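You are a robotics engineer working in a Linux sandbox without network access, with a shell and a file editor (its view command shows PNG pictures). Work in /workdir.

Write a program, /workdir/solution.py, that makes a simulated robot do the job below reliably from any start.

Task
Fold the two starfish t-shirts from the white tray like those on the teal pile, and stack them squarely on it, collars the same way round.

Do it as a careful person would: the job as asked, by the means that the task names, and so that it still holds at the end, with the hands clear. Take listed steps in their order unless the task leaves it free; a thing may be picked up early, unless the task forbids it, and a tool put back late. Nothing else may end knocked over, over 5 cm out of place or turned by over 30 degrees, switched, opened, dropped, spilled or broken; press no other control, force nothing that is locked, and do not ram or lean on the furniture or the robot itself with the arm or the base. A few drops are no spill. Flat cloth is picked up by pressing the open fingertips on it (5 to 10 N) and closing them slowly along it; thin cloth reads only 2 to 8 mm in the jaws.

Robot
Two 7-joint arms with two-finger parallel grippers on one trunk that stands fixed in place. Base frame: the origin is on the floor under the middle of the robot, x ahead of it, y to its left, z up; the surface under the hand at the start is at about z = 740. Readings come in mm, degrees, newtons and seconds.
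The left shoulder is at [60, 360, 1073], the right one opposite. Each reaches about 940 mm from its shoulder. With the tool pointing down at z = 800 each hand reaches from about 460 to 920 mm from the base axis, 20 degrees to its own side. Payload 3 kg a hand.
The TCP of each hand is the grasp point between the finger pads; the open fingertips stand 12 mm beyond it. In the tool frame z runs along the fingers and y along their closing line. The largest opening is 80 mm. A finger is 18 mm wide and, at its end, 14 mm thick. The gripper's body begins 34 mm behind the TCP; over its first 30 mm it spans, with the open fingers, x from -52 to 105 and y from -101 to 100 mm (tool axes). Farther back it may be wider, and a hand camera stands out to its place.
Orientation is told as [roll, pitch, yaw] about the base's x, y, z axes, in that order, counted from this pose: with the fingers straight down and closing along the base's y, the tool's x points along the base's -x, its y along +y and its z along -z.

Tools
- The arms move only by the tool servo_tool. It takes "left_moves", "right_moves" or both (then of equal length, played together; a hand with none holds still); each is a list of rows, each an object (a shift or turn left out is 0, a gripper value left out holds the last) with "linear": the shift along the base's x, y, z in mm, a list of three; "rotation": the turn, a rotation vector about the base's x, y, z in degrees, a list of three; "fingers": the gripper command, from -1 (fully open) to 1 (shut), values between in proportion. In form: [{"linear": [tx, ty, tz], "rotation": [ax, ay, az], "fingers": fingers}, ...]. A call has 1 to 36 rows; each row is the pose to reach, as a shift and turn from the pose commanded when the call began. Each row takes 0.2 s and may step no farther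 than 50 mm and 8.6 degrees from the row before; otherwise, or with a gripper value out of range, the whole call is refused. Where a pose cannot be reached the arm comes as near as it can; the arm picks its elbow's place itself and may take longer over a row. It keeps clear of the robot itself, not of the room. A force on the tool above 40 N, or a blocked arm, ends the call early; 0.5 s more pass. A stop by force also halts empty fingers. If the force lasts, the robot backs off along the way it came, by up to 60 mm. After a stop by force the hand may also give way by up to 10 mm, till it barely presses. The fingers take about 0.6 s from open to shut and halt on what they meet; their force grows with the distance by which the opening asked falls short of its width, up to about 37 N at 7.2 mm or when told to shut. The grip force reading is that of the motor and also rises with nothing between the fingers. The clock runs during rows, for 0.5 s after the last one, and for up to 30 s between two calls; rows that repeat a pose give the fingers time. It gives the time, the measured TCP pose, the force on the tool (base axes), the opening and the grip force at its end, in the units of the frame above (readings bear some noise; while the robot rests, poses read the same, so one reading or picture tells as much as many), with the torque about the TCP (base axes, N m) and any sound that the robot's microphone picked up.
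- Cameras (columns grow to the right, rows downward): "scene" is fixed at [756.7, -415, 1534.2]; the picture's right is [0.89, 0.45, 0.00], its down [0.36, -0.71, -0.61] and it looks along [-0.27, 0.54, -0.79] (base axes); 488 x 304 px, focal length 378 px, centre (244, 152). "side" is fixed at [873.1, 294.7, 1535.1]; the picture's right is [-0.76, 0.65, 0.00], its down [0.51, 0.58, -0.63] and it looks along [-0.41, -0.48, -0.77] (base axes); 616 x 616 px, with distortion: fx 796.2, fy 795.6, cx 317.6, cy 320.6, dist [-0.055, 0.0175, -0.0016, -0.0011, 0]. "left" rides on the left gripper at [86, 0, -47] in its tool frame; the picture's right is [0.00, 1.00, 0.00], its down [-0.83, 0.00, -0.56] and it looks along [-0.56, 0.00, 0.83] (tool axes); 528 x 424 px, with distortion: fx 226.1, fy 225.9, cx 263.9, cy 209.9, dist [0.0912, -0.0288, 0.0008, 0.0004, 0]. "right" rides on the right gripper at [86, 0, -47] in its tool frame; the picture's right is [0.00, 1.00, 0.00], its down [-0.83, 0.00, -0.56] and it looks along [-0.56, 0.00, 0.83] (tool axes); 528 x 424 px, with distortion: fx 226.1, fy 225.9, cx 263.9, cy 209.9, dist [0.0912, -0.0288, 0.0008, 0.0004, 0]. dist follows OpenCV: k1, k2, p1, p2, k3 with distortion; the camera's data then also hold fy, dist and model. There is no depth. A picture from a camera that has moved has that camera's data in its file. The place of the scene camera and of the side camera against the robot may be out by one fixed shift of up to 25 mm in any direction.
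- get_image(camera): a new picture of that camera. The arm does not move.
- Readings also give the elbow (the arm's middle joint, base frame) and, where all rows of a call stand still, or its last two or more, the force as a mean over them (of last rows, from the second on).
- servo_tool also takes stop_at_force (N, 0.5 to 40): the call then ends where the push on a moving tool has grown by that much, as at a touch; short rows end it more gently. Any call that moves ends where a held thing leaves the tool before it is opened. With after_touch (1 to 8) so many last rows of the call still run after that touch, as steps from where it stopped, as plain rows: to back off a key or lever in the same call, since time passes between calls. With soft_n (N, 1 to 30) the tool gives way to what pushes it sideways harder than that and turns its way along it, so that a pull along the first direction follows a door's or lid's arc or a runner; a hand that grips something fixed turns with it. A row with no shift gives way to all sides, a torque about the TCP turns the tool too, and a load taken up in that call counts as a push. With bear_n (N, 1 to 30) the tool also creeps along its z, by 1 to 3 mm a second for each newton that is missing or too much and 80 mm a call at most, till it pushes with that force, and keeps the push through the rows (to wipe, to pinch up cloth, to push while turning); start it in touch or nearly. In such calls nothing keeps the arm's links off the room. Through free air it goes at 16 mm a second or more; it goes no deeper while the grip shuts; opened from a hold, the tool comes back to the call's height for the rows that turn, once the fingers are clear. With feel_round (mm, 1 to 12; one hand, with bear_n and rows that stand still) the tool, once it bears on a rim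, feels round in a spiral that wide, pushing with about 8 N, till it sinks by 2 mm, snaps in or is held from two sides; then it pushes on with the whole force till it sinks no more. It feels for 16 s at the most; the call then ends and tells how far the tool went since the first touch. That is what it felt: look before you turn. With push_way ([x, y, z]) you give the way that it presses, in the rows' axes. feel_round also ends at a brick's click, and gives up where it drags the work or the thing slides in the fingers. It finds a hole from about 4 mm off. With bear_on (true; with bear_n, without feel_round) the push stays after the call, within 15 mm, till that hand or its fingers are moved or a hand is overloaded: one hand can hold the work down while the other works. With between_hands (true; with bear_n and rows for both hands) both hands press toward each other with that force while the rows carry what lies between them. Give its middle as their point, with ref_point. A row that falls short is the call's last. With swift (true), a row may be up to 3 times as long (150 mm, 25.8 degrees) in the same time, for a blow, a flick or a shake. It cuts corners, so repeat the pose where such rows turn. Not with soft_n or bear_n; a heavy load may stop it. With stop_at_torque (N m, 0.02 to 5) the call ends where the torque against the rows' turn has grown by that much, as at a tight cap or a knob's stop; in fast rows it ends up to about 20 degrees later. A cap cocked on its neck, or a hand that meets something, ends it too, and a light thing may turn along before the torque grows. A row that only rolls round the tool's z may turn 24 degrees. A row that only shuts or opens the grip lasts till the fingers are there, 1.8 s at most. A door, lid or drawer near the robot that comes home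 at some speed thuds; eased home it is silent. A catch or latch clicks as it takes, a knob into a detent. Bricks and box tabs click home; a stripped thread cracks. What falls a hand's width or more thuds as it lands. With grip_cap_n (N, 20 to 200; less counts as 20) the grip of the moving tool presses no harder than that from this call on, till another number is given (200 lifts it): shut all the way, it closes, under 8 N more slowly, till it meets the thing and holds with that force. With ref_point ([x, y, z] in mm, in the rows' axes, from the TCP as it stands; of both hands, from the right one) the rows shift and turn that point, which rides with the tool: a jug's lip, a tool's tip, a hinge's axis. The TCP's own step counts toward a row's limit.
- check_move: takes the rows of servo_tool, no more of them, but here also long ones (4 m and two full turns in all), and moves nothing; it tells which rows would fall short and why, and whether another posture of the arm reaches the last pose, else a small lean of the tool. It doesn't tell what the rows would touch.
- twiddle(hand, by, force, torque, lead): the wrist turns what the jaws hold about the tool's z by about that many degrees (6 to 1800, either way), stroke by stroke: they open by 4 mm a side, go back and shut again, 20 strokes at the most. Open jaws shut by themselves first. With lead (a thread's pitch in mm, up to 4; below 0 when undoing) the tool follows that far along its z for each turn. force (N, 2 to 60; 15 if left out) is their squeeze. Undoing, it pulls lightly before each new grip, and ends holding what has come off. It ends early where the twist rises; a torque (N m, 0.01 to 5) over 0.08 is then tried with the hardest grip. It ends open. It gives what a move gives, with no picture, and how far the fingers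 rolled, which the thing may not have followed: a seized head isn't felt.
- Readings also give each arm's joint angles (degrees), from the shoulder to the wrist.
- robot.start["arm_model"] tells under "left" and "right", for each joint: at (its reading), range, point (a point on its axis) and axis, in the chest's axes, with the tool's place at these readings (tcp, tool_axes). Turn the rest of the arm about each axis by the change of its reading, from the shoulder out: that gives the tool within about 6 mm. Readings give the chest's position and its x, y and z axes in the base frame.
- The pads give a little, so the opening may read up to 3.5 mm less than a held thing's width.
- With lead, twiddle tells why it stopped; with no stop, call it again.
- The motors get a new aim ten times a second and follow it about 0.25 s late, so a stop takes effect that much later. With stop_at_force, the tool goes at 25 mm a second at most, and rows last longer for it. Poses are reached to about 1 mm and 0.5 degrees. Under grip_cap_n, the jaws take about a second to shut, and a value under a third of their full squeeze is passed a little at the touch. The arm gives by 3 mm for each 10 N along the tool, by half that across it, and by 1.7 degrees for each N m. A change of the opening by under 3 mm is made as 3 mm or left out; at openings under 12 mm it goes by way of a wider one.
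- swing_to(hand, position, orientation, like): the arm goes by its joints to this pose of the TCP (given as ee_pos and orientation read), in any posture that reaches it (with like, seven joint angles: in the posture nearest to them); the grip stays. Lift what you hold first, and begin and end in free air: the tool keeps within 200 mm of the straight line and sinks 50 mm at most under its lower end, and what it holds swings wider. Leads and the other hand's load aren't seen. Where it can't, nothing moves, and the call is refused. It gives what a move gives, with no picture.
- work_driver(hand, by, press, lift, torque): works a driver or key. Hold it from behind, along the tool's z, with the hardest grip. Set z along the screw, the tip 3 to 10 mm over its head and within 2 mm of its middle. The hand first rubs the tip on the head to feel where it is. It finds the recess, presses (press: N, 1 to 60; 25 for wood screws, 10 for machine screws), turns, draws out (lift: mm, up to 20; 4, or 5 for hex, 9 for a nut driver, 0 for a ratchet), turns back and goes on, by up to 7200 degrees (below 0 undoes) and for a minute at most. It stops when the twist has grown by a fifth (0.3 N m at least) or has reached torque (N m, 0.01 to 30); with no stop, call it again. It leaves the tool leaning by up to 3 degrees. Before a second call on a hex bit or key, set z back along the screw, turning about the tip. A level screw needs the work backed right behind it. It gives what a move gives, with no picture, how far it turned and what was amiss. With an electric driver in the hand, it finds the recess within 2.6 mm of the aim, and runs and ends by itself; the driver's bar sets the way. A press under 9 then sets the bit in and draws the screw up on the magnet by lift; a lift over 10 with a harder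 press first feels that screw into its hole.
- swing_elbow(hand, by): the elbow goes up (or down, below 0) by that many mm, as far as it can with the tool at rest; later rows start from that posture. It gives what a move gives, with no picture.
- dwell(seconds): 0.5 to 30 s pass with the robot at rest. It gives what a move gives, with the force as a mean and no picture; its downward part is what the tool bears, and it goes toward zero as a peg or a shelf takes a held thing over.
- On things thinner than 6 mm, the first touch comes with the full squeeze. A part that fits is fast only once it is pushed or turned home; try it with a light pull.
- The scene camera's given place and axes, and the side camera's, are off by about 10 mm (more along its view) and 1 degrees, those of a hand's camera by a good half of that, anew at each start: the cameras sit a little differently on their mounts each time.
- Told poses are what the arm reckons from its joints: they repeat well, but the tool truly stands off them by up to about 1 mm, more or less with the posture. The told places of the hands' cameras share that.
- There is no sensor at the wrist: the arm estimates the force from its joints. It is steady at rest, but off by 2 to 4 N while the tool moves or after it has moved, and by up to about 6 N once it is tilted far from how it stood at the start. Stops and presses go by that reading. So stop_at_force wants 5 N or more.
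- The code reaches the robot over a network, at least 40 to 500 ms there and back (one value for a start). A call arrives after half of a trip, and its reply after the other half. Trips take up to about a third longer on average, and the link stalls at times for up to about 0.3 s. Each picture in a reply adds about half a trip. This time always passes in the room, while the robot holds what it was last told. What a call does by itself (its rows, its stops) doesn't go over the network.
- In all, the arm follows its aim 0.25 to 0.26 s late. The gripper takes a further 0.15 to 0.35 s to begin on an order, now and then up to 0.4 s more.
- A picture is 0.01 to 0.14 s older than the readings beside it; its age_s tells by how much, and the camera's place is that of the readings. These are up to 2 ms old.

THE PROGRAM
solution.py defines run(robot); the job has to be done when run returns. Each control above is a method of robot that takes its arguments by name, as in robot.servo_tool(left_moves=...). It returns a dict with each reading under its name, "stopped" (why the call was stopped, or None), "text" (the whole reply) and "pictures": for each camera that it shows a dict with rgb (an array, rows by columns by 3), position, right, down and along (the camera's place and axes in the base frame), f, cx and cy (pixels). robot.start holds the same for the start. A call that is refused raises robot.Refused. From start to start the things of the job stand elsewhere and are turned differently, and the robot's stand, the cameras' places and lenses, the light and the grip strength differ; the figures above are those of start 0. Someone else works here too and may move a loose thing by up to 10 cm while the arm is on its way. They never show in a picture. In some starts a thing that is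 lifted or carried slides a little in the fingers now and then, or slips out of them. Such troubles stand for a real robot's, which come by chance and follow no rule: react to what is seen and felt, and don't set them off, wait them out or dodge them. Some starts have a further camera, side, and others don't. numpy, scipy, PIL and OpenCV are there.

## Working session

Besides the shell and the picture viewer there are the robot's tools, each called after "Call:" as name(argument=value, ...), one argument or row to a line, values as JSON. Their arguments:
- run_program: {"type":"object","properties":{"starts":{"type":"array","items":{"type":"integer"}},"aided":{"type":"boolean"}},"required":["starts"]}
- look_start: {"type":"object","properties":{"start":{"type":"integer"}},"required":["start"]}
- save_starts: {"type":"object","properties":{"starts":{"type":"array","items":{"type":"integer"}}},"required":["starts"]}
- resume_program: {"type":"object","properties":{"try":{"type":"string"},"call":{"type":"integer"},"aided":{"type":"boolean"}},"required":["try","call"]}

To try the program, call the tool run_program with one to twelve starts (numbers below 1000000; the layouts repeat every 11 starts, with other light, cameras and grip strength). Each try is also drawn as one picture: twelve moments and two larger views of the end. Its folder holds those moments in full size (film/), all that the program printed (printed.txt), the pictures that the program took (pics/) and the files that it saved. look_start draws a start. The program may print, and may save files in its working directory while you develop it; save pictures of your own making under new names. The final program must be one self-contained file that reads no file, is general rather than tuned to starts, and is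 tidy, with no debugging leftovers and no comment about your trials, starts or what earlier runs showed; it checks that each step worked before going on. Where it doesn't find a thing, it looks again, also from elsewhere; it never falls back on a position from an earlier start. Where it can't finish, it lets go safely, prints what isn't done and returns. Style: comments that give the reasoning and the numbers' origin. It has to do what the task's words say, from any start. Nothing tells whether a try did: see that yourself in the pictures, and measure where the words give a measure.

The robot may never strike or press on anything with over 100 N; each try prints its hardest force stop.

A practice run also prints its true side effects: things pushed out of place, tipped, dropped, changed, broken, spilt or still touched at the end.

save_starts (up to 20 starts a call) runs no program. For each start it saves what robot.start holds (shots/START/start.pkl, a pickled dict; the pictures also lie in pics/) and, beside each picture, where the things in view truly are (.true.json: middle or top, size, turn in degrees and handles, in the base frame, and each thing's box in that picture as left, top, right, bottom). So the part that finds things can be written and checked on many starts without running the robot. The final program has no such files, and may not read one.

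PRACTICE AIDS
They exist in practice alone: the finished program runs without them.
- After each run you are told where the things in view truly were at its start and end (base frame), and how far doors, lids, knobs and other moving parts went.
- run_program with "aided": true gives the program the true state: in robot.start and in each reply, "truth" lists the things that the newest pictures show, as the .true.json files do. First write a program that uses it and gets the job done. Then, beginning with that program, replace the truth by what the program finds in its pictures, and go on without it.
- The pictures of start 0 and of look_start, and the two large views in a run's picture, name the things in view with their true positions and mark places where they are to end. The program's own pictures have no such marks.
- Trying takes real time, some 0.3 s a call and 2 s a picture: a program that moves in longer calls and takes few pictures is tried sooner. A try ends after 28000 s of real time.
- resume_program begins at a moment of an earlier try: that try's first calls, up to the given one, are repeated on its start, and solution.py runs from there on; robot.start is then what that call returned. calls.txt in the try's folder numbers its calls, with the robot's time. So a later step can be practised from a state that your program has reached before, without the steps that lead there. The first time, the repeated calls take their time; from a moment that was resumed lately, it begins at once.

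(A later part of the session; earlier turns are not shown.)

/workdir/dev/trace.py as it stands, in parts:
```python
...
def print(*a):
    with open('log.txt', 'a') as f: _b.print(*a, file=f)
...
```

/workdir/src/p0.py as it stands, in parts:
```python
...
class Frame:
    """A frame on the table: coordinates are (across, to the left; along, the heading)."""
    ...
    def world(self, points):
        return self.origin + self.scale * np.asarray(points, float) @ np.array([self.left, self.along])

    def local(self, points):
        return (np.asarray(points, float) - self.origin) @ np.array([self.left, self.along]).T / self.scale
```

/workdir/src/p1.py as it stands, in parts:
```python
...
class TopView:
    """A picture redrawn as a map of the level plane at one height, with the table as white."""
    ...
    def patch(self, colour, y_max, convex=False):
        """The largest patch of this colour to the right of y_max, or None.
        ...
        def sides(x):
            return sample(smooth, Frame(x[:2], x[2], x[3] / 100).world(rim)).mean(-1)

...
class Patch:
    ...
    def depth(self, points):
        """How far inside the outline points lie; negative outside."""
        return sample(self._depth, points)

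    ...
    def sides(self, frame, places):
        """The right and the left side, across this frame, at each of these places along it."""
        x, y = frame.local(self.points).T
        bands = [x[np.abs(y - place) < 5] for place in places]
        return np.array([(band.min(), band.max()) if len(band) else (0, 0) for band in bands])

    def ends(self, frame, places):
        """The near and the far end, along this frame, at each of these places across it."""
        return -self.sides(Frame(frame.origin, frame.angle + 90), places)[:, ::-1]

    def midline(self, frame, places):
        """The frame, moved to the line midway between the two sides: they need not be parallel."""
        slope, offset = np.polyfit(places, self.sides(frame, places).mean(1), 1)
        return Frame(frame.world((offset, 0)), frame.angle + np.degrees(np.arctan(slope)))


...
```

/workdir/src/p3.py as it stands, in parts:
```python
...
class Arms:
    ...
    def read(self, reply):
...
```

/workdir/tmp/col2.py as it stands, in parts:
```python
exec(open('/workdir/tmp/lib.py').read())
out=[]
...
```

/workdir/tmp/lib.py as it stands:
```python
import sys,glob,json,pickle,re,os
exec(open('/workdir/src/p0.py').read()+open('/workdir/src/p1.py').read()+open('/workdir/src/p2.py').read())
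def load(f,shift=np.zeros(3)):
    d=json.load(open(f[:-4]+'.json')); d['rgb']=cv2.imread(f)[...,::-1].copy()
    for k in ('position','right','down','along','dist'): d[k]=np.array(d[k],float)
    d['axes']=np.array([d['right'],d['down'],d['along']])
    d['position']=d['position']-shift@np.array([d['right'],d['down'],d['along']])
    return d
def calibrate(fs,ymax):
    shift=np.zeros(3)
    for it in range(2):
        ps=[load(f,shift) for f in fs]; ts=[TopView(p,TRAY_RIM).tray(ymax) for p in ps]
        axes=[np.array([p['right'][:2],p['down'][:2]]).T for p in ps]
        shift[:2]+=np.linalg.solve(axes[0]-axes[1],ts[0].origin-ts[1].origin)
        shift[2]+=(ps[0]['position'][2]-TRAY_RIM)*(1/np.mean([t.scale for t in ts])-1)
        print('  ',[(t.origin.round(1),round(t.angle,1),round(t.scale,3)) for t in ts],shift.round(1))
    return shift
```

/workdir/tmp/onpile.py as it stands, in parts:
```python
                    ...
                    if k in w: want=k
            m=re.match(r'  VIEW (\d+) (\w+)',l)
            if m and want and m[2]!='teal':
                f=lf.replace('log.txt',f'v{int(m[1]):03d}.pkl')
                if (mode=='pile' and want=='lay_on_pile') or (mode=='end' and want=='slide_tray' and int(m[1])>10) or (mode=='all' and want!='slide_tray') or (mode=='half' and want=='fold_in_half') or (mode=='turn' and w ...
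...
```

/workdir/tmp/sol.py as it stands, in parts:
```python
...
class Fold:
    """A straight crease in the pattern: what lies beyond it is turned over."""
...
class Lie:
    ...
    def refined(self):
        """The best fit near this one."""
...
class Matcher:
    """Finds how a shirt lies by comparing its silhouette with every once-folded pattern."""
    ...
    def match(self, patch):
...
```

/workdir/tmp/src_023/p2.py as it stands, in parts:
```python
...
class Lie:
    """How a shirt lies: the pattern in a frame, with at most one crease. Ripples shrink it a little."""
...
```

```bash
cd /workdir; for r in runs/02[4-9]_* runs/03[0-3]_*; do echo "== $r"; grep -h -E "slide_pile|Setback|>>|lean" $r/log.txt 2>/dev/null | grep -v "n= [345] " | cut -c1-170 | head -12; done; cat dev/w6.py
```

```text
== runs/024_start44
     >> ['right hand out of reach, approached as far as the arm can: row 7 (row 7: joint 1 at its end (1 is at the shoulder); short by 85.0 mm and 0.0 degrees)']
== runs/025_start44
     >> ['right hand out of reach, approached as far as the arm can: row 7 (row 7: joint 1 at its end (1 is at the shoulder); short by 84.0 mm and 0.0 degrees)']
== runs/026_start44
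 15 fold_and_stack/slide_pile    n= 6 t=260.4 dt=3.1 real=3 |l [410, 127, 975] F=[1, 1, 0] g=38.0 J=[18, -14, 16, 149, 6, 44, -16] |r [511, -996, 930] F=[0, -1, 0] g=79.8
 17 fold_and_stack/slide_pile    n=25 t=268.5 dt=5.7 real=10 |r [450, -471, 755] F=[0, -1, 0] g=79.8 J=[8, 24, -16, 149, 39, 10, -135]
 39 _do/slide_pile               n=13 t=307.6 dt=1.6 real=7 |r [454, -300, 760] F=[0, -2, 0] g=79.5 J=[5, 29, 16, 138, -64, 58, -13]
     >> ['stops so far: 1, the hardest at 40 N', 'stopped in row 4 (right hand): the force on the tool passed its limit at 40 N (the readings are from after the stop); th
     >> ['stops so far: 1, the hardest at 40 N']
     >> ['stops so far: 1, the hardest at 40 N']
== runs/027_start0
     >> ['stops so far: 1, the hardest at 40 N', 'stopped in row 9 (right hand): the force on the tool passed its limit at 40 N (the readings are from after the stop); th
     >> ['stops so far: 1, the hardest at 40 N']
     >> ['stops so far: 1, the hardest at 40 N']
== runs/027_start1
     >> ['stops so far: 1, the hardest at 40 N', 'stopped in row 3 (right hand): the force on the tool passed its limit at 40 N (the readings are from after the stop); th
     >> ['stops so far: 1, the hardest at 40 N']
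     >> ['stops so far: 1, the hardest at 40 N']
== runs/027_start2
     >> ['stops so far: 1, the hardest at 40 N', 'stopped in row 3 (right hand): the force on the tool passed its limit at 40 N (the readings are from after the stop); th
     >> ['stops so far: 1, the hardest at 40 N']
     >> ['stops so far: 1, the hardest at 40 N']
== runs/027_start3
     >> ['stops so far: 1, the hardest at 40 N', 'stopped in row 3 (right hand): the force on the tool passed its limit at 40 N (the readings are from after the stop); th
     >> ['stops so far: 1, the hardest at 40 N']
     >> ['stops so far: 1, the hardest at 40 N']
== runs/027_start4
     >> ['stops so far: 1, the hardest at 40 N', 'stopped in row 2 (right hand): the force on the tool passed its limit at 40 N (the readings are from after the stop); th
     >> ['stops so far: 1, the hardest at 40 N']
     >> ['stops so far: 1, the hardest at 40 N']
     >> ['stops so far: 1, the hardest at 40 N']
     >> ['stops so far: 1, the hardest at 40 N']
     >> ['stops so far: 1, the hardest at 40 N']
     >> ['stops so far: 1, the hardest at 40 N']
     >> ['stops so far: 1, the hardest at 40 N']
     >> ['stops so far: 2, the hardest at 40 N', 'stopped in row 2 (right hand): the force on the tool passed its limit at 40 N (the readings are from after the stop); th
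     >> ['stops so far: 2, the hardest at 40 N']
     >> ['stops so far: 2, the hardest at 40 N']
== runs/027_start5
     >> ['stops so far: 1, the hardest at 40 N', 'stopped in row 3 (right hand): the force on the tool passed its limit at 40 N (the readings are from after the stop); th
     >> ['stops so far: 1, the hardest at 40 N']
     >> ['stops so far: 1, the hardest at 40 N']
     >> ['stops so far: 1, the hardest at 40 N']
     >> ['stops so far: 1, the hardest at 40 N']
     >> ['stops so far: 1, the hardest at 40 N']
     >> ['stops so far: 1, the hardest at 40 N']
     >> ['stops so far: 2, the hardest at 40 N', 'stopped in row 3 (right hand): the force on the tool passed its limit at 40 N (the readings are from after the stop); th
     >> ['stops so far: 2, the hardest at 40 N']
     >> ['stops so far: 2, the hardest at 40 N']
== runs/028_start0
 11 _do/slide_pile               n= 6 t= 14.0 dt=2.5 real=3 |l [410, 137, 975] F=[1, 1, 0] g=79.9 J=[29, -14, 4, 150, 1, 44, -13] |r [511, -996, 930] F=[0, 1, 1] g=79.9 J
 13 _do/slide_pile               n=25 t= 22.8 dt=6.5 real=13 |r [450, -619, 754] F=[0, 0, -1] g=79.9 J=[-15, 28, -14, 140, 26, 14, -143]
== runs/028_start1
  7 _do/slide_pile               n= 6 t=  8.7 dt=2.3 real=3 |l [410, 158, 975] F=[-1, 0, 0] g=80.1 J=[29, -16, 1, 152, 1, 45, -16] |r [440, -1043, 930] F=[0, -1, 0] g=80.
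  9 _do/slide_pile               n=25 t= 16.6 dt=5.7 real=12 |r [450, -619, 754] F=[1, -2, 0] g=80.1 J=[-37, 27, 2, 141, -3, 12, -121]
== runs/028_start2
  7 _do/slide_pile               n= 6 t= 11.4 dt=3.6 real=4 |l [410, 114, 975] F=[1, 0, -1] g=79.9 J=[28, -12, 7, 148, 3, 44, -12] |r [419, -1085, 930] F=[-1, 1, -1] g=79
  9 _do/slide_pile               n=25 t= 19.8 dt=5.9 real=13 |r [450, -619, 755] F=[-1, -1, 0] g=79.9 J=[-40, 27, 4, 141, -10, 13, -116]
     >> ['stops so far: 1, the hardest at 40 N', 'stopped in row 4 (right hand): the force on the tool passed its limit at 40 N (the readings are from after the stop); th
     >> ['stops so far: 1, the hardest at 40 N']
     >> ['stops so far: 1, the hardest at 40 N']
== runs/028_start3
  9 _do/slide_pile               n=25 t= 18.4 dt=5.9 real=13 |r [449, -620, 756] F=[0, -1, -2] g=80.0 J=[-38, 26, 3, 141, -7, 13, -118]
== runs/028_start4
  9 _do/slide_pile               n=13 t= 14.8 dt=3.5 real=7 |r [449, -619, 754] F=[0, -1, -2] g=79.9 J=[-34, 27, 1, 141, -1, 12, -123]
== runs/028_start5
  9 _do/slide_pile               n=25 t= 17.4 dt=5.7 real=13 |r [450, -619, 755] F=[0, -1, 0] g=80.0 J=[-36, 26, 2, 141, -2, 12, -123]
== runs/029_start44
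     >> ['right hand out of reach, approached as far as the arm can: row 3 (row 3: joint 5, 6 at its end (1 is at the shoulder); short by 56.0 mm and 19.0 degrees)']
== runs/030_start44
     >> ['right hand out of reach, approached as far as the arm can: row 3 (row 3: joint 5, 6 at its end (1 is at the shoulder); short by 56.0 mm and 19.0 degrees)']
 17 fold_and_stack/slide_pile    n= 6 t=264.1 dt=2.6 real=3 |l [410, 128, 975] F=[0, 0, 0] g=38.0 J=[18, -14, 16, 149, 5, 45, -15] |r [510, -998, 930] F=[0, 0, 0] g=79.6 
 19 fold_and_stack/slide_pile    n=25 t=272.3 dt=5.9 real=11 |r [450, -472, 755] F=[0, -2, 0] g=79.6 J=[-25, 22, 5, 152, -16, 6, -94]
 43 _do/slide_pile               n=13 t=314.6 dt=3.3 real=47 |r [450, -567, 757] F=[0, 0, 1] g=80.0 J=[-150, -39, 139, 149, 21, -2, 66]
 53 _do/slide_pile               n=13 t=332.1 dt=3.3 real=44 |r [450, -475, 756] F=[-1, -4, -2] g=80.0 J=[-41, 25, 19, 144, 34, 27, -146]
 61 _do/slide_pile               n=25 t=346.8 dt=4.9 real=44 |r [441, -565, 757] F=[1, -2, 1] g=80.0 J=[-117, -72, 120, 142, 96, 33, 14]
     >> ['stops so far: 1, the hardest at 40 N', 'stopped in row 17 (right hand): the force on the tool passed its limit at 40 N (the readings are from after the stop); t
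     >> ['stops so far: 1, the hardest at 40 N']
     >> ['stops so far: 1, the hardest at 40 N']
== runs/031_start50
  VARIANT lean
  VARIANT leanback
  VARIANT lowlean
  VARIANT lean
== runs/031_start51
  VARIANT leanback
  VARIANT lowlean
  VARIANT lean
== runs/031_start52
  VARIANT leanback
  VARIANT lowlean
  VARIANT lean
  VARIANT leanback
== runs/031_start53
  VARIANT leanback
  VARIANT lowlean
  VARIANT lean
     >> ['stopped in row 7 (left hand): the held thing left the tool; the commanded pose is now the measured one']
Setback: stopped in row 7 (left hand): the held thing left the tool; the commanded pose is now the measured one
== runs/031_start54
  VARIANT lowlean
  VARIANT lean
  VARIANT leanback
  VARIANT lowlean
  VARIANT lean
== runs/031_start55
  VARIANT lean
  VARIANT leanback
  VARIANT lowlean
== runs/031_start56
  VARIANT leanback
  VARIANT lowlean
  VARIANT lean
== runs/031_start57
Setback: the shirt hangs too short for the other hand
  VARIANT leanback
  VARIANT lowlean
  VARIANT lean
== runs/031_start58
  VARIANT leanback
  VARIANT lowlean
  VARIANT lean
  VARIANT leanback
  VARIANT lowlean
  VARIANT lean
== runs/031_start59
  VARIANT lowlean
  VARIANT lean
  VARIANT leanback
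  VARIANT lowlean
== runs/031_start60
  VARIANT lean
  VARIANT leanback
== runs/031_start61
  VARIANT leanback
  VARIANT lowlean
  VARIANT lean
  VARIANT leanback
  VARIANT lowlean
== runs/032_start44
     >> ['right hand out of reach, approached as far as the arm can: row 3 (row 3: joint 5, 6 at its end (1 is at the shoulder); short by 56.0 mm and 19.0 degrees)']
 17 fold_and_stack/slide_pile    n= 6 t=264.1 dt=2.6 real=3 |l [410, 127, 975] F=[0, 1, 0] g=38.0 J=[18, -14, 16, 149, 6, 44, -16] |r [509, -998, 929] F=[0, -1, -1] g=79.
 20 fold_and_stack/slide_pile    n=25 t=272.8 dt=6.6 real=13 |r [448, -472, 753] F=[1, -1, 0] g=79.5 J=[-24, 23, 4, 152, -16, 6, -94]
 43 fold_and_stack/slide_pile    n=13 t=313.3 dt=1.7 real=17 |r [454, -333, 776] F=[1, -2, 0] g=80.0 J=[-3, 19, 10, 147, -60, 33, -27]
     >> ['stops so far: 1, the hardest at 40 N', 'stopped in row 5 (right hand): the force on the tool passed its limit at 40 N (the readings are from after the stop); th
Setback: stopped in row 5 (right hand): the force on the tool passed its limit at 40 N (the readings are from after the stop); the commanded pose is now the measured one
     >> ['stops so far: 1, the hardest at 40 N']
     >> ['stops so far: 1, the hardest at 40 N']
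     >> ['stops so far: 1, the hardest at 40 N']
     >> ['stops so far: 1, the hardest at 40 N']
     >> ['stops so far: 1, the hardest at 40 N']
     >> ['stops so far: 1, the hardest at 40 N']
== runs/033_start44
 15 fold_and_stack/slide_pile    n= 6 t=256.2 dt=3.3 real=3 |l [410, 127, 975] F=[1, -1, 1] g=38.0 J=[18, -14, 16, 150, 6, 44, -16] |r [510, -997, 931] F=[2, -1, -1] g=80
 18 fold_and_stack/slide_pile    n=25 t=264.9 dt=6.5 real=12 |r [450, -471, 754] F=[0, 0, 0] g=80.0 J=[7, 24, -15, 149, 41, 9, -137]
 39 _mine/slide_pile             n=13 t=301.9 dt=3.4 real=28 |r [449, -567, 757] F=[2, 2, 1] g=80.0 J=[-23, 25, -6, 141, -83, 19, -37]
 48 _mine/slide_pile             n=13 t=316.3 dt=3.4 real=29 |r [450, -475, 757] F=[0, -4, -2] g=80.0 J=[-43, 25, 20, 144, 34, 27, -145]
Setback: the pile was moved while the hand was on its way
REAL = 6000
def _mine(robot):
    self = Job(robot)
    L = open('/workdir/runs/023_start%d/log.txt' % START).read()
    import re
    m = re.findall(r'shift \[(.*?)\] edge (\S+) work \[(.*?)\]', L)[5]
    self.camera_shift, self.edge, self.work = np.array(m[0].split(), float), float(m[1]), np.array(m[2].split(), float)
    t = re.findall(r'TRAY \(array\(\[(.*?)\]\), (?:np.float64\()?([-\d.]+)', L)[5]
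    self.tray_home = Frame([float(v) for v in t[0].split(',')], float(t[1]))
    print(m, t)
    self.folded.add('blue'); self.spots['blue'] = self.work - (75, 0)
    def off():
        self.stacked.pop(); self.take_off('blue'); self.find('blue', self.work, TABLE + 20)
    for step in [lambda: self.fold_and_stack('blue'), lambda: self.slide_pile(PILE_ASIDE), lambda: self.slide_pile(PILE_AT_HAND), self.check_stack, off, lambda: self.slide_pile(PILE_ASIDE)]:
        ok = self.persist(1, step); print('STEP', ok)
        if not ok: break
_run = _mine
```

View /workdir/tmp/a.png

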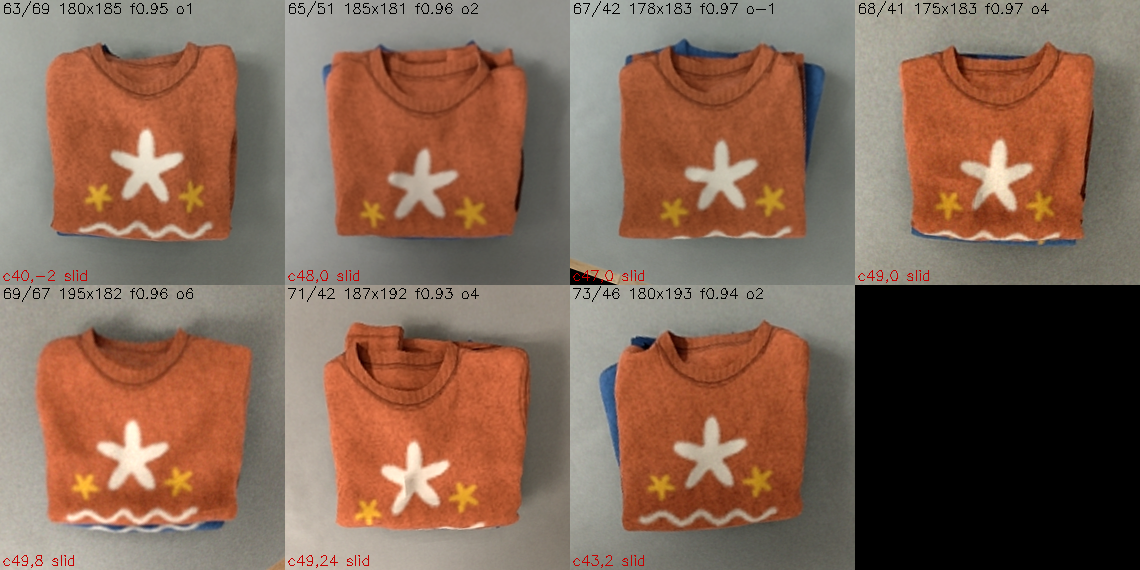

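```bash
cd /workdir; grep -h -E "BODY|FLAT|VIEW" runs/034_start70/log.txt | tail -9 | cut -c1-220; cat > tmp/hov.py <<'E'
exec(open('/workdir/tmp/lib.py').read())
for lf in sorted(glob.glob('/workdir/runs/034_*/log.txt')):
    L=open(lf).read().split('\n'); out=[]
    for i,l in enumerate(L):
        m=re.match(r'  VIEW (\d+) (\w+)',l)
        if not m: continue
        f=lf.replace('log.txt',f'v{int(m[1]):03d}.pkl'); d=pickle.load(open(f,'rb'))
        if d['pic']['position'][2]<1080 and d['args'][0] in (50,0,-50,150) or (abs(d['pic']['position'][2]-990)<70 and d['plane']>770):
            e=pickle.load(open(lf.replace('log.txt',f'v{int(m[1])-1:03d}.pkl'),'rb'))
            c=TopView(e['pic'],e['plane']).patch(e['colour'],e['args'][0],True)
            t=TopView(d['pic'],d['plane']).patch(d['colour'],c.middle[1]+200,True)
            out.append(f"{d['colour'][0]}{np.percentile(c.depth(t.points),10):.0f}/{t.area/1000:.0f}")
    print(lf.split('/')[3],' '.join(out))
E
python3 tmp/hov.py
```

```text
  VIEW 13 blue area=113 at [ 550. -118.] cut=False open=0.93 top=763.0
  FLAT True ov=0.967 s=0.975 at [ 563. -121.] ang=-1 [5, 8, 7, 4, 8, 6] [5, 2]
  BODY False [ 362. -117.] -0.9 [[-134, -136, -139, -142, -187, -216, -164], [150, 145, 143, 140, 193, 220, 155]] top 375
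  VIEW 14 blue area=113 at [ 550. -118.] cut=False open=0.93 top=763.0
  FLAT True ov=0.965 s=0.973 at [ 563. -120.] ang=-1 [5, 8, 7, 3, 8, 7] [5, 2]
  BODY False [ 362. -117.] -0.8 [[-134, -137, -139, -142, -187, -217, -162], [150, 145, 143, 140, 193, 219, 152]] top 377
  VIEW 15 blue area=113 at [ 550. -118.] cut=False open=0.93 top=763.0
  FLAT True ov=0.965 s=0.974 at [ 563. -120.] ang=-1 [6, 8, 7, 4, 8, 6] [5, 2]
  BODY False [ 363. -117.] -0.9 [[-134, -136, -139, -142, -187, -217, -162], [150, 145, 143, 140, 193, 217, 152]] top 375
034_start62 t5/29 b5/29 b-1/39 b-3/41 b-3/41 b-3/41 b-3/41 b-3/41 b-2/41
034_start63 t5/30 b7/29 b-1/37 b7/30 b-1/37 o5/26 o7/26
034_start64 t5/29 b6/33 b1/39 b7/34 b3/38 b3/38 b3/38 b3/38 b3/38
034_start65 t5/29 b6/33 b-1/39 o5/27
034_start66 t5/29 b5/30 b5/31 b1/38 b1/38 b1/38 b1/38 b1/38 b1/38
034_start67 t5/29 b7/28 b-1/39 o5/24
034_start68 t5/29 b6/30 b1/36 o5/27
034_start69 t2/29 b5/30 b5/30 b1/36 b6/30 b3/36 o5/28 o5/27
034_start70 
034_start71 t5/30 b5/30 b-3/38 o5/28
034_start72 t5/29 t7/16 t5/29 b5/33
034_start73 t6/29 b5/32 b-1/39 o5/27
```

```bash
cd /workdir; python3 tmp/onpile.py 034 all 10; python3 tmp/story.py 034
```

```text
62 tray [2:46Uc 125] D S dg [6:91c 144] sh [7:94c -4] nf hem [8:94c -0] nf sh [9:96 3] FLAT side half turn push PILE push [22:44c -95] D S dg [26:93Uc 142] sh [27:96c 1] nf hem [28:95c -3] sh [29:95 1] FLAT side half turn push <the pile was moved while the hand was on t=516> push <the pile was moved while the hand was on t=527> push <the pile was moved while the hand was on t=538> push <the pile was moved while the hand was on t=548> push <the pile was moved while the hand was on t=559> push <the pile was moved while the hand was on t=570> push <the pile was moved while the hand was on t=580> <fold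 and stack the orange shirt; push th t=583> t=583

63 tray [1:48Uc 139] D S dg [5:91Uc -123] sl [6:95c -86] sl [7:93 -83] hem [8:92 -1] nf sh [9:97 -1] FLAT side half turn push PILE push [23:46Uc 70] D S dg [27:94c 138] sh [28:95c 2] nf hem [29:95c 0] nf sh [30:97 -0] FLAT side half turn push PILE <the orange shirt doesn't lie neatly on th t=723> OFF push [44:42c 175] D S dg [48:90Uc -60] sl [49:94 -90] hem [50:95c 1] nf sh [51:96 1] nf hem [52:96c -0] nf sh [53:97 -0] FLAT side half turn push PILE push <stopped in row 17 (right hand): the force t=1185> push tray t=1237

64 tray [2:47Uc 1] D S dg [6:95Uc 144] sh [7:96c 5] nf hem [8:93 4] nf hem [9:93 4] nf sh [10:96 2] FLAT side half turn push PILE push [23:46Uc -90] D S dg [27:93Uc 141] sh [28:97c 5] nf hem [29:94 -1] nf hem [30:93 -2] hem [31:93 -3] hem [32:93c -1] sh [33:97 -0] FLAT side half turn <stopped in row 7 (right hand): the force t=604> turn push PILE <the orange shirt doesn't lie neatly on th t=669> OFF push [48:43c -174] D S dg [52:92Uc -101] sl [53:92 -87] hem [54:95 -2] nf sh [55:96 -1] FLAT side half turn push <the pile was moved while the hand was on t=961> push <the pile was moved while the hand was on t=972> push <the pile was moved while the hand was on t=983> push <the pile was moved while the hand was on t=994> push <the pile was moved while the hand was on t=1004> <fold and stack the orange shirt; push th t=1008> t=1008

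65 tray [1:48c 107] D S dg [5:96c -87] sl [6:92U -125] sh [7:96c 0] nf hem [8:95c 2] nf sh [9:97c -0] nf sh [10:96 1] FLAT side half <stopped in row 3 (left hand): the held th t=283> [13:87c 173] ss [14:96Uc -63] sl [15:93 -91] hem [16:96c -3] nf sh [17:98 2] FLAT side half turn push PILE push [31:45c -92] D S dg [35:94Uc 145] sh [36:96c 0] nf hem [37:94 1] nf sh [38:96 2] FLAT side half turn push PILE push tray t=871

66 tray [2:44Uc 133] D S dg [6:94Uc 146] sh [7:96c 6] nf hem [8:95 2] nf sh [9:97c 1] FLAT side half <stopped in row 3 (right hand): the held t t=226> [12:88c -174] S dg [14:88c -134] sl [15:85c -137] S dg [17:95Uc 5] sl [18:95c 84] sh [19:97 0] FLAT side half turn push PILE push <stopped in row 13 (right hand): the force t=535> push [35:47c -94] D S dg [39:93Uc 142] sh [40:97c 1] nf hem [41:94 2] nf sh [42:93c 3] nf sh [43:94 4] nf sh [44:94 2] nf hem [45:93 -0] nf sh [46:97 0] FLAT side half turn push <the pile was moved while the hand was on t=894> push <the pile was moved while the hand was on t=905> push <the pile was moved while the hand was on t=917> push <the pile was moved while the hand was on t=929> push <the pile was moved while the hand was on t=939> push <the pile was moved while the hand was on t=949> <fold and stack the orange shirt; push th t=952> t=952

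67 tray [1:46Uc 133] D S dg [5:89Uc 154] sh [6:96c 4] nf hem [7:93 4] nf sh [8:96 0] FLAT side half turn push PILE push [22:47c -91] D S dg [26:94Uc 141] sh [27:95c 5] nf hem [28:93 0] nf sh [29:97 -1] FLAT side half turn push PILE push tray t=640

68 tray [1:47Uc 151] D S dg [5:96c -4] hem [6:93 1] nf sh [7:97 1] FLAT side half turn push PILE push [21:47Uc -95] D S dg [25:94Uc 140] sh [26:96c 5] nf hem [27:94 -3] nf sh [28:97 1] FLAT side half turn push PILE push tray t=633

69 tray [1:47Uc 175] D S dg [5:94c 6] hem [6:96c 4] nf sh [7:96 1] FLAT side half turn push PILE push <stopped in row 7 (right hand): the force t=290> push [23:44c -95] D S dg [27:94Uc 142] sh [28:96c 6] nf hem [29:95 1] nf sh [30:97 1] FLAT side half turn push PILE <the orange shirt doesn't lie neatly on th t=571> OFF push [44:55c 45] D S dg [48:94c 142] sh [49:96Uc -1] sl [50:95c 85] sh [51:96 -2] FLAT side half turn push PILE push <stopped in row 15 (right hand): the force t=906> push tray t=952

70 tray [2:50c 89] D S dg [6:91Uc -141] sh [7:94c 7] hem [8:92 -2] nf sh [9:96 -1] FLAT <a side isn't folded straight t=191> [10:96 -1] FLAT <a side isn't folded straight t=197> [11:96 -1] FLAT <a side isn't folded straight t=201> [12:96 -1] FLAT <a side isn't folded straight t=206> [13:96 -1] FLAT <a side isn't folded straight t=211> [14:96 -1] FLAT <a side isn't folded straight t=216> [15:96 -1] FLAT <a side isn't folded straight t=221> <fold and stack the blue shirt; fold and t=225> t=225

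71 tray [2:44Uc -145] D S dg [6:93Uc -127] sl [7:94 -86] hem [8:95 0] nf sh [9:96 -0] FLAT side half turn push PILE push [22:47c -94] D S dg [26:95Uc 141] sh [27:96c 2] nf hem [28:95c -2] nf sh [29:96 -2] FLAT side half turn push PILE push tray t=593

72 tray [2:44Uc 86] D S dg [6:90c -150] sh [7:96c -1] nf hem [8:93 -0] nf hem [9:94 -0] nf sh [10:98 0] FLAT side half turn push PILE <the blue shirt doesn't lie neatly on the t=303> OFF push [24:51Uc 166] D S dg [28:89c 140] sh [29:95Uc -1] sl [30:95 82] sh [31:95 0] nf sh [32:97c 2] nf hem [33:96c 1] nf sh [34:97 0] FLAT side half turn push PILE push [47:44c -87] D S dg [51:90c 130] sh [52:89Uc -0] hem [53:94Uc -3] ss [54:97c 70] sl [55:90Uc 127] sh [56:96c -0] nf hem [57:93 -2] nf hem [58:94c 1] nf hem [59:93c 0] S dg [61:89Uc 40] S dg [63:86c 140] S dg [65:88Uc 49] ss [67:76c 18] S dg <the orange shirt doesn't lie flat t=1202> [69:93c 136] sl [70:90c 135] sh [71:95Uc -1] sl [72:92c 80] sh [73:96c 3] nf hem [74:92c -0] nf hem [75:94c -0] nf sh [76:95c 2] nf sh [77:95 1] nf S t=1473

73 tray [2:46Uc 155] D S <stopped in row 3 (left hand): the held th t=69> [5:63Uc -127] S dg [7:93c -149] sl [8:88c -125] sh [9:93Uc -9] sl [10:93 -84] hem [11:94 1] nf sh [12:97 0] FLAT side half turn push PILE push [25:48c -91] D S dg [29:92c 142] sl [30:93U 126] sh [31:96c -1] nf hem [32:93 2] nf sh [33:97 0] FLAT side half turn push PILE push tray t=785
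```

View /workdir/tmp/a.png

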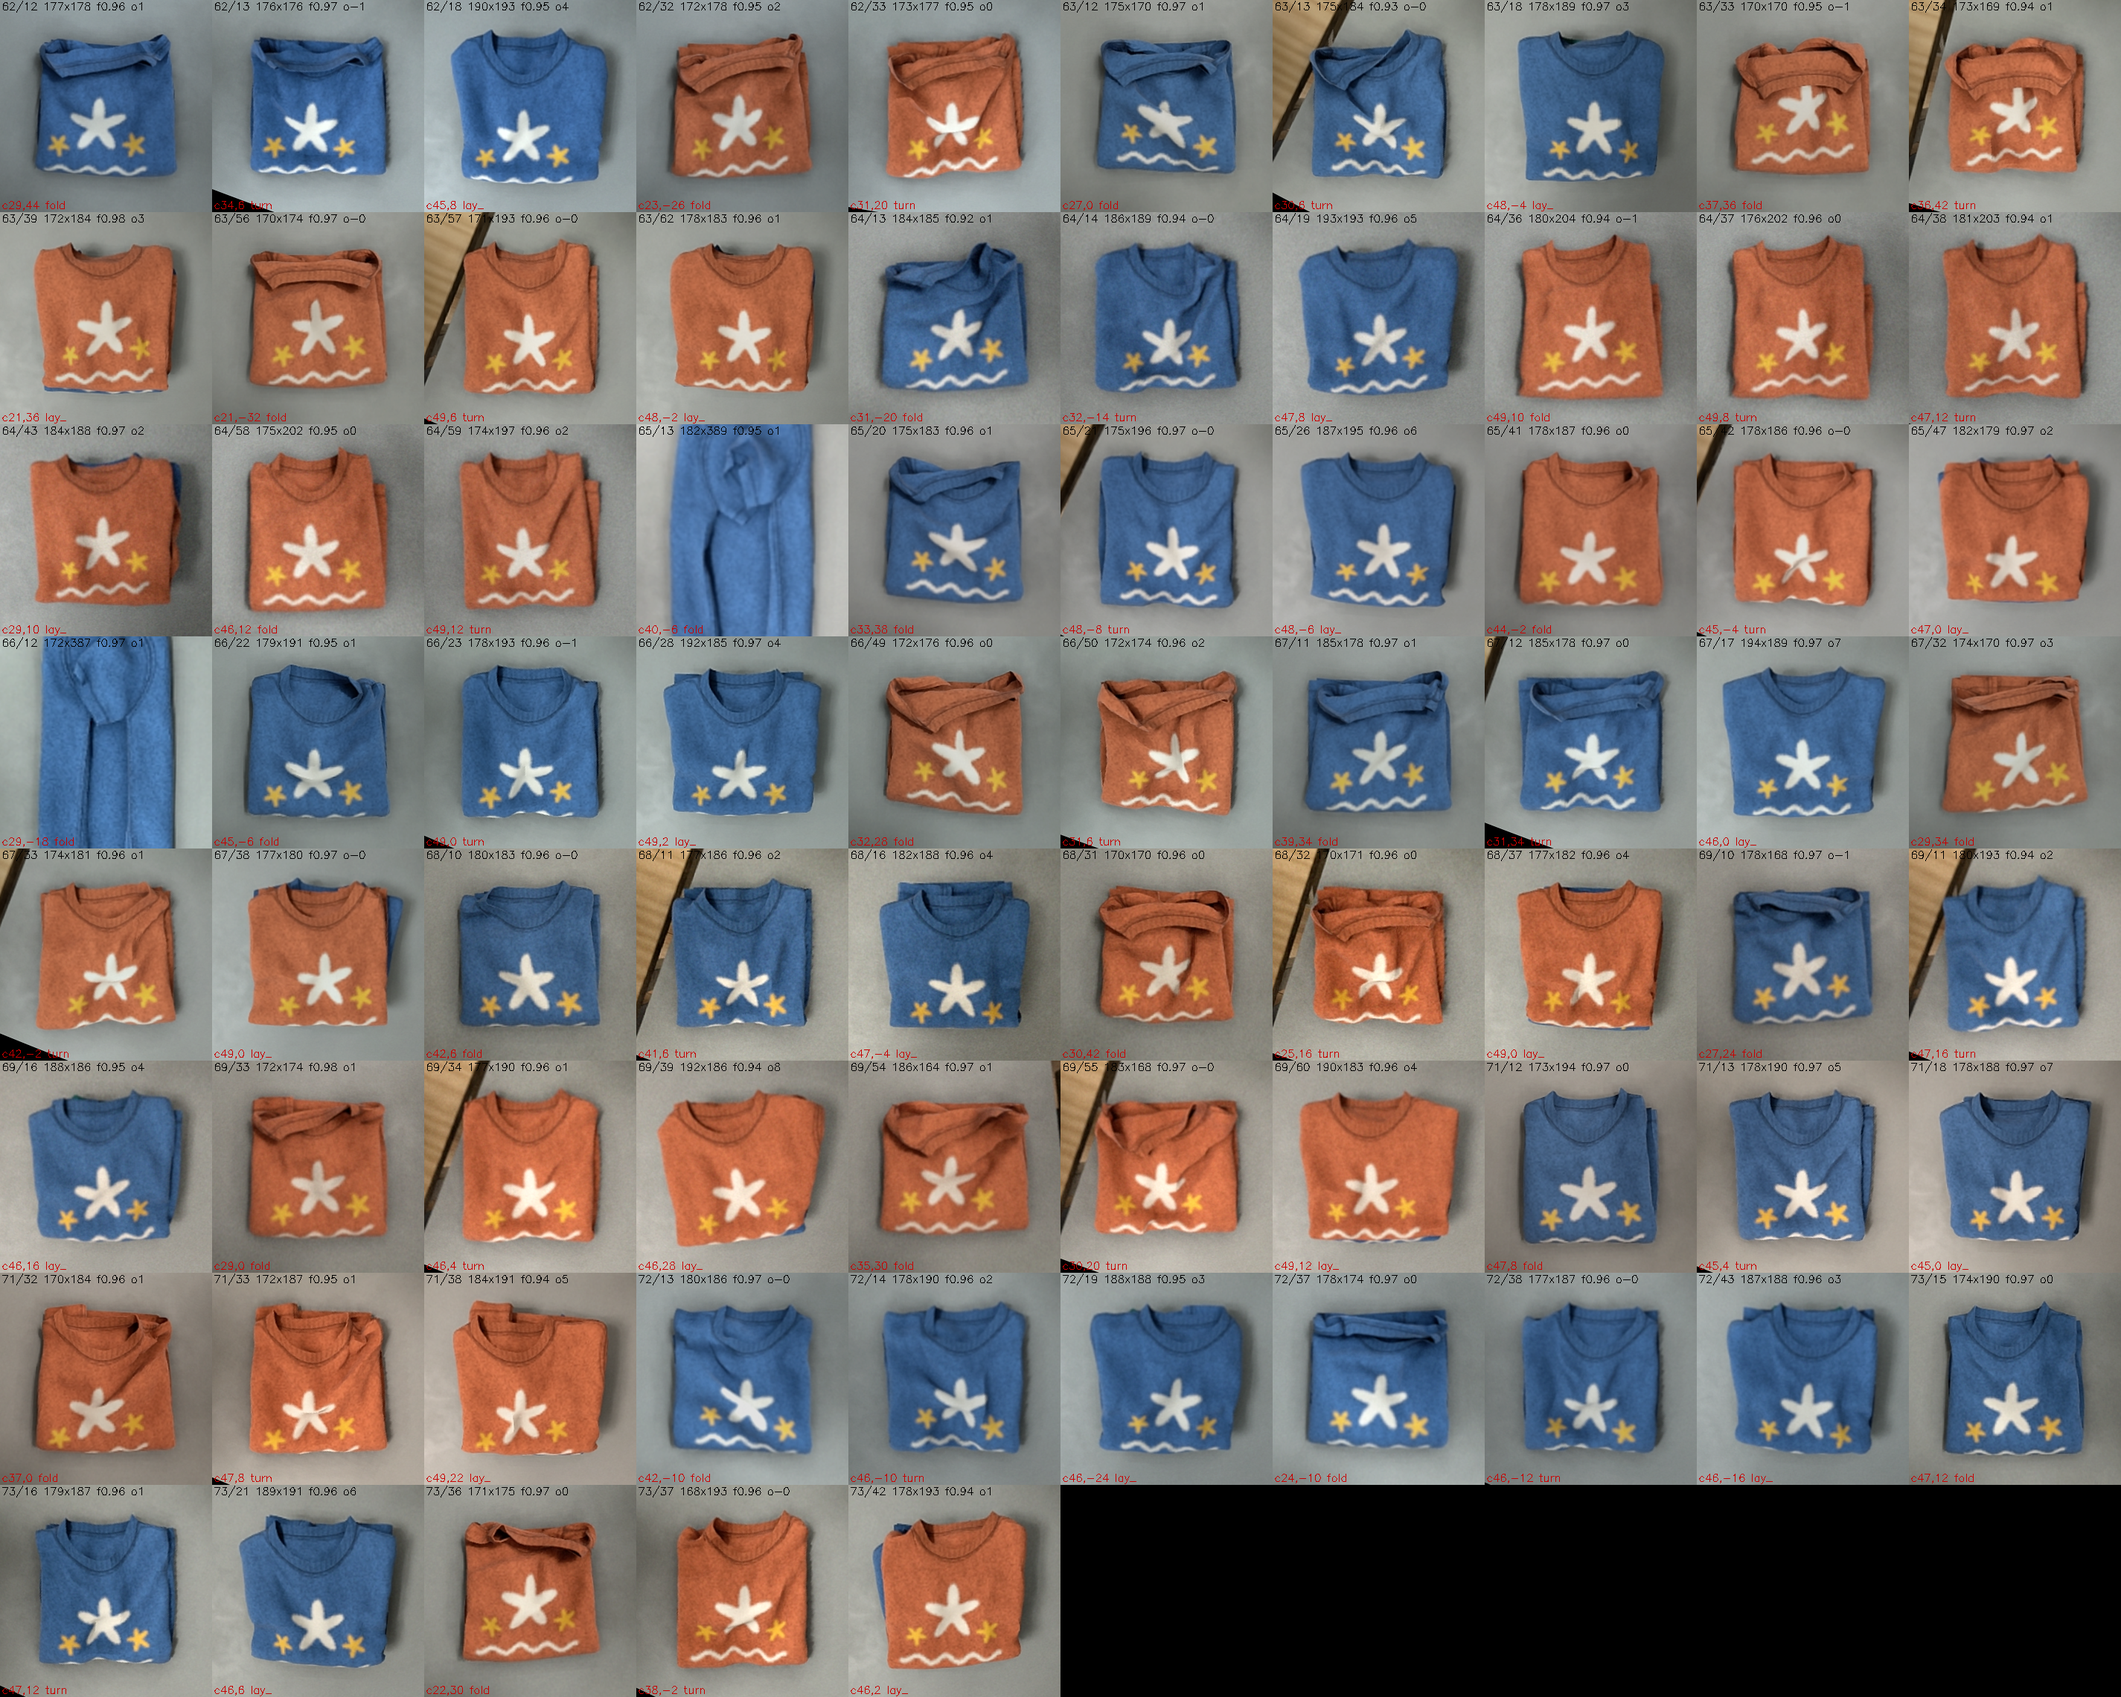

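```bash
cd /workdir; cat > tmp/b70.py <<'E'
exec(open('/workdir/tmp/lib.py').read())
d=pickle.load(open('/workdir/runs/034_start70/v009.pkl','rb')); p=TopView(d['pic'],d['plane']).patch(d['colour'],d['args'][0])
l=Matcher().match(p); l=Lie(p,l.frame,Fold()).refined(); frame=Frame(l.frame.origin,l.frame.angle); patch=p
frame = Frame(frame.world((0, np.median(patch.ends(frame, (-50, 0, 50))[:, 0]))), frame.angle)
frame = patch.midline(frame, np.linspace(30, 190, 9))
print(frame.angle, l.frame.angle)
print((patch.sides(frame, np.linspace(25, 325, 16)) * (-1, 1) - 143).T.round(), frame.local(patch.points)[:, 1].max())
E
python3 tmp/b70.py; grep -h "BODY" runs/03[14]_*/log.txt | awk '{print $2}' | sort | uniq -c
```

```text
-4.235696397883572 -0.612059924914405
[[-7. -2. -1. -3. -2. -2. -2. -3. -2. -2.  4. 43. 57. 66. 63. 48.]
 [-0. -1. -3. -4. -3. -3. -2. -2. 28. 45. 65. 84. 81. 59. 38.  3.]] 375.4799060407682
      7 False
     81 True
```

```bash
cd /workdir; cat tmp/zoom.py | head -20; R=runs/034_start; HALF=290 python3 tmp/zoom.py 6 1.7 ${R}64/v008.png ${R}64/v029.png ${R}64/v030.png ${R}64/v031.png ${R}64/v032.png ${R}72/v008.png ${R}72/v051.png ${R}72/v052.png ${R}72/v056.png ${R}72/v057.png ${R}72/v058.png ${R}72/v059.png ${R}72/v061.png ${R}72/v063.png ${R}72/v065.png ${R}72/v069.png ${R}72/v070.png ${R}72/v073.png ${R}72/v074.png ${R}72/v075.png ${R}72/v076.png ${R}72/v077.png ${R}66/v042.png ${R}66/v043.png; grep -h -A1 -E "VIEW (8|29|30|31) " ${R}64/log.txt | grep LIE | cut -c1-200;  grep -h -A1 -E "VIEW (8|57|58|59|61|63|74|77) " ${R}72/log.txt | grep LIE | cut -c1-200
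```

```text
import sys,pickle
exec(open('/workdir/tmp/lib.py').read())
def topimg(f,cell=1.0,half=float(__import__("os").environ.get("HALF",250)),z=745,cx=None):
    d=pickle.load(open(f,'rb')); pic=d['pic']
    p=TopView(pic,z).patch(d['colour'],*d['args'])
    c=p.middle
    x,y=np.meshgrid(np.arange(c[0]+half*0.9,c[0]-half*0.9,-cell),np.arange(c[1]+half,c[1]-half,-cell),indexing='ij')
    px=project(pic,np.stack([x,y,np.full_like(x,z)],-1))
    im=cv2.remap(pic['rgb'],px,None,cv2.INTER_CUBIC)[...,::-1].copy()
    im=np.clip(im.astype(float)*(150/np.median(im[:20])),0,255).astype(np.uint8)
    o=next((o for o in d['truth'] or [] if o['name'].startswith(d['colour']+' t-')),None)
    cv2.putText(im,f.split('/')[-2][-7:]+' '+f[-7:-4]+(f" open={o['lies_open']} top={o['top_z']}" if o else ''),(3,14),0,.45,(0,255,255),1)
    return im
if __name__=='__main__':
    cols=int(sys.argv[1]); cell=float(sys.argv[2])
    ims=[topimg(f.replace('.png','.pkl'),cell) for f in sys.argv[3:]]
    ims+= [np.zeros_like(ims[0])]*(-len(ims)%cols)
    h=min(i.shape[0] for i in ims); w=min(i.shape[1] for i in ims)
    cv2.imwrite('/workdir/tmp/a.png',np.vstack([np.hstack([i[:h,:w] for i in ims[k:k+cols]]) for k in range(0,len(ims),cols)]))
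  LIE ov=0.931 s=0.98 up=False at [ 506. -121.] ang=4 fold=0,400 {'shoulder': (2, 2), 'hem': (2, 2), 'sleeve': (0, 0)}
  LIE ov=0.943 s=0.96 up=False at [ 506. -119.] ang=-1 fold=0,400 {'shoulder': (2, 2), 'hem': (2, 2), 'sleeve': (2, 0)}
  LIE ov=0.933 s=0.95 up=False at [ 496. -137.] ang=-2 fold=0,400 {'shoulder': (2, 2), 'hem': (2, 2), 'sleeve': (2, 0)}
  LIE ov=0.931 s=0.93 up=False at [ 489. -133.] ang=-3 fold=0,400 {'shoulder': (2, 2), 'hem': (2, 2), 'sleeve': (2, 0)}
  LIE ov=0.937 s=0.97 up=False at [ 509. -124.] ang=-0 fold=0,400 {'shoulder': (2, 2), 'hem': (2, 2), 'sleeve': (2, 0)}
  LIE ov=0.938 s=0.96 up=False at [ 502. -125.] ang=-2 fold=0,400 {'shoulder': (2, 2), 'hem': (2, 2), 'sleeve': (0, 2)}
  LIE ov=0.942 s=0.96 up=False at [ 501. -109.] ang=1 fold=-1,160 {'shoulder': (1, 2), 'hem': (2, 2), 'sleeve': (0, 0)}
  LIE ov=0.937 s=0.94 up=False at [ 492. -110.] ang=0 fold=-3,161 {'shoulder': (2, 2), 'hem': (2, 2), 'sleeve': (0, 0)}
  LIE ov=0.891 s=0.92 up=True at [697. -98.] ang=40 fold=130,7 {'shoulder': (0, 0), 'hem': (2, 0), 'sleeve': (0, 1)}
  LIE ov=0.861 s=0.92 up=False at [671. -52.] ang=140 fold=226,10 {'shoulder': (0, 0), 'hem': (2, 0), 'sleeve': (0, 0)}
  LIE ov=0.928 s=0.95 up=False at [ 507. -122.] ang=-0 fold=7,163 {'shoulder': (1, 2), 'hem': (2, 2), 'sleeve': (0, 0)}
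  LIE ov=0.953 s=0.97 up=False at [ 561. -121.] ang=1 fold=0,400 {'shoulder': (2, 2), 'hem': (2, 2), 'sleeve': (2, 2)}
```

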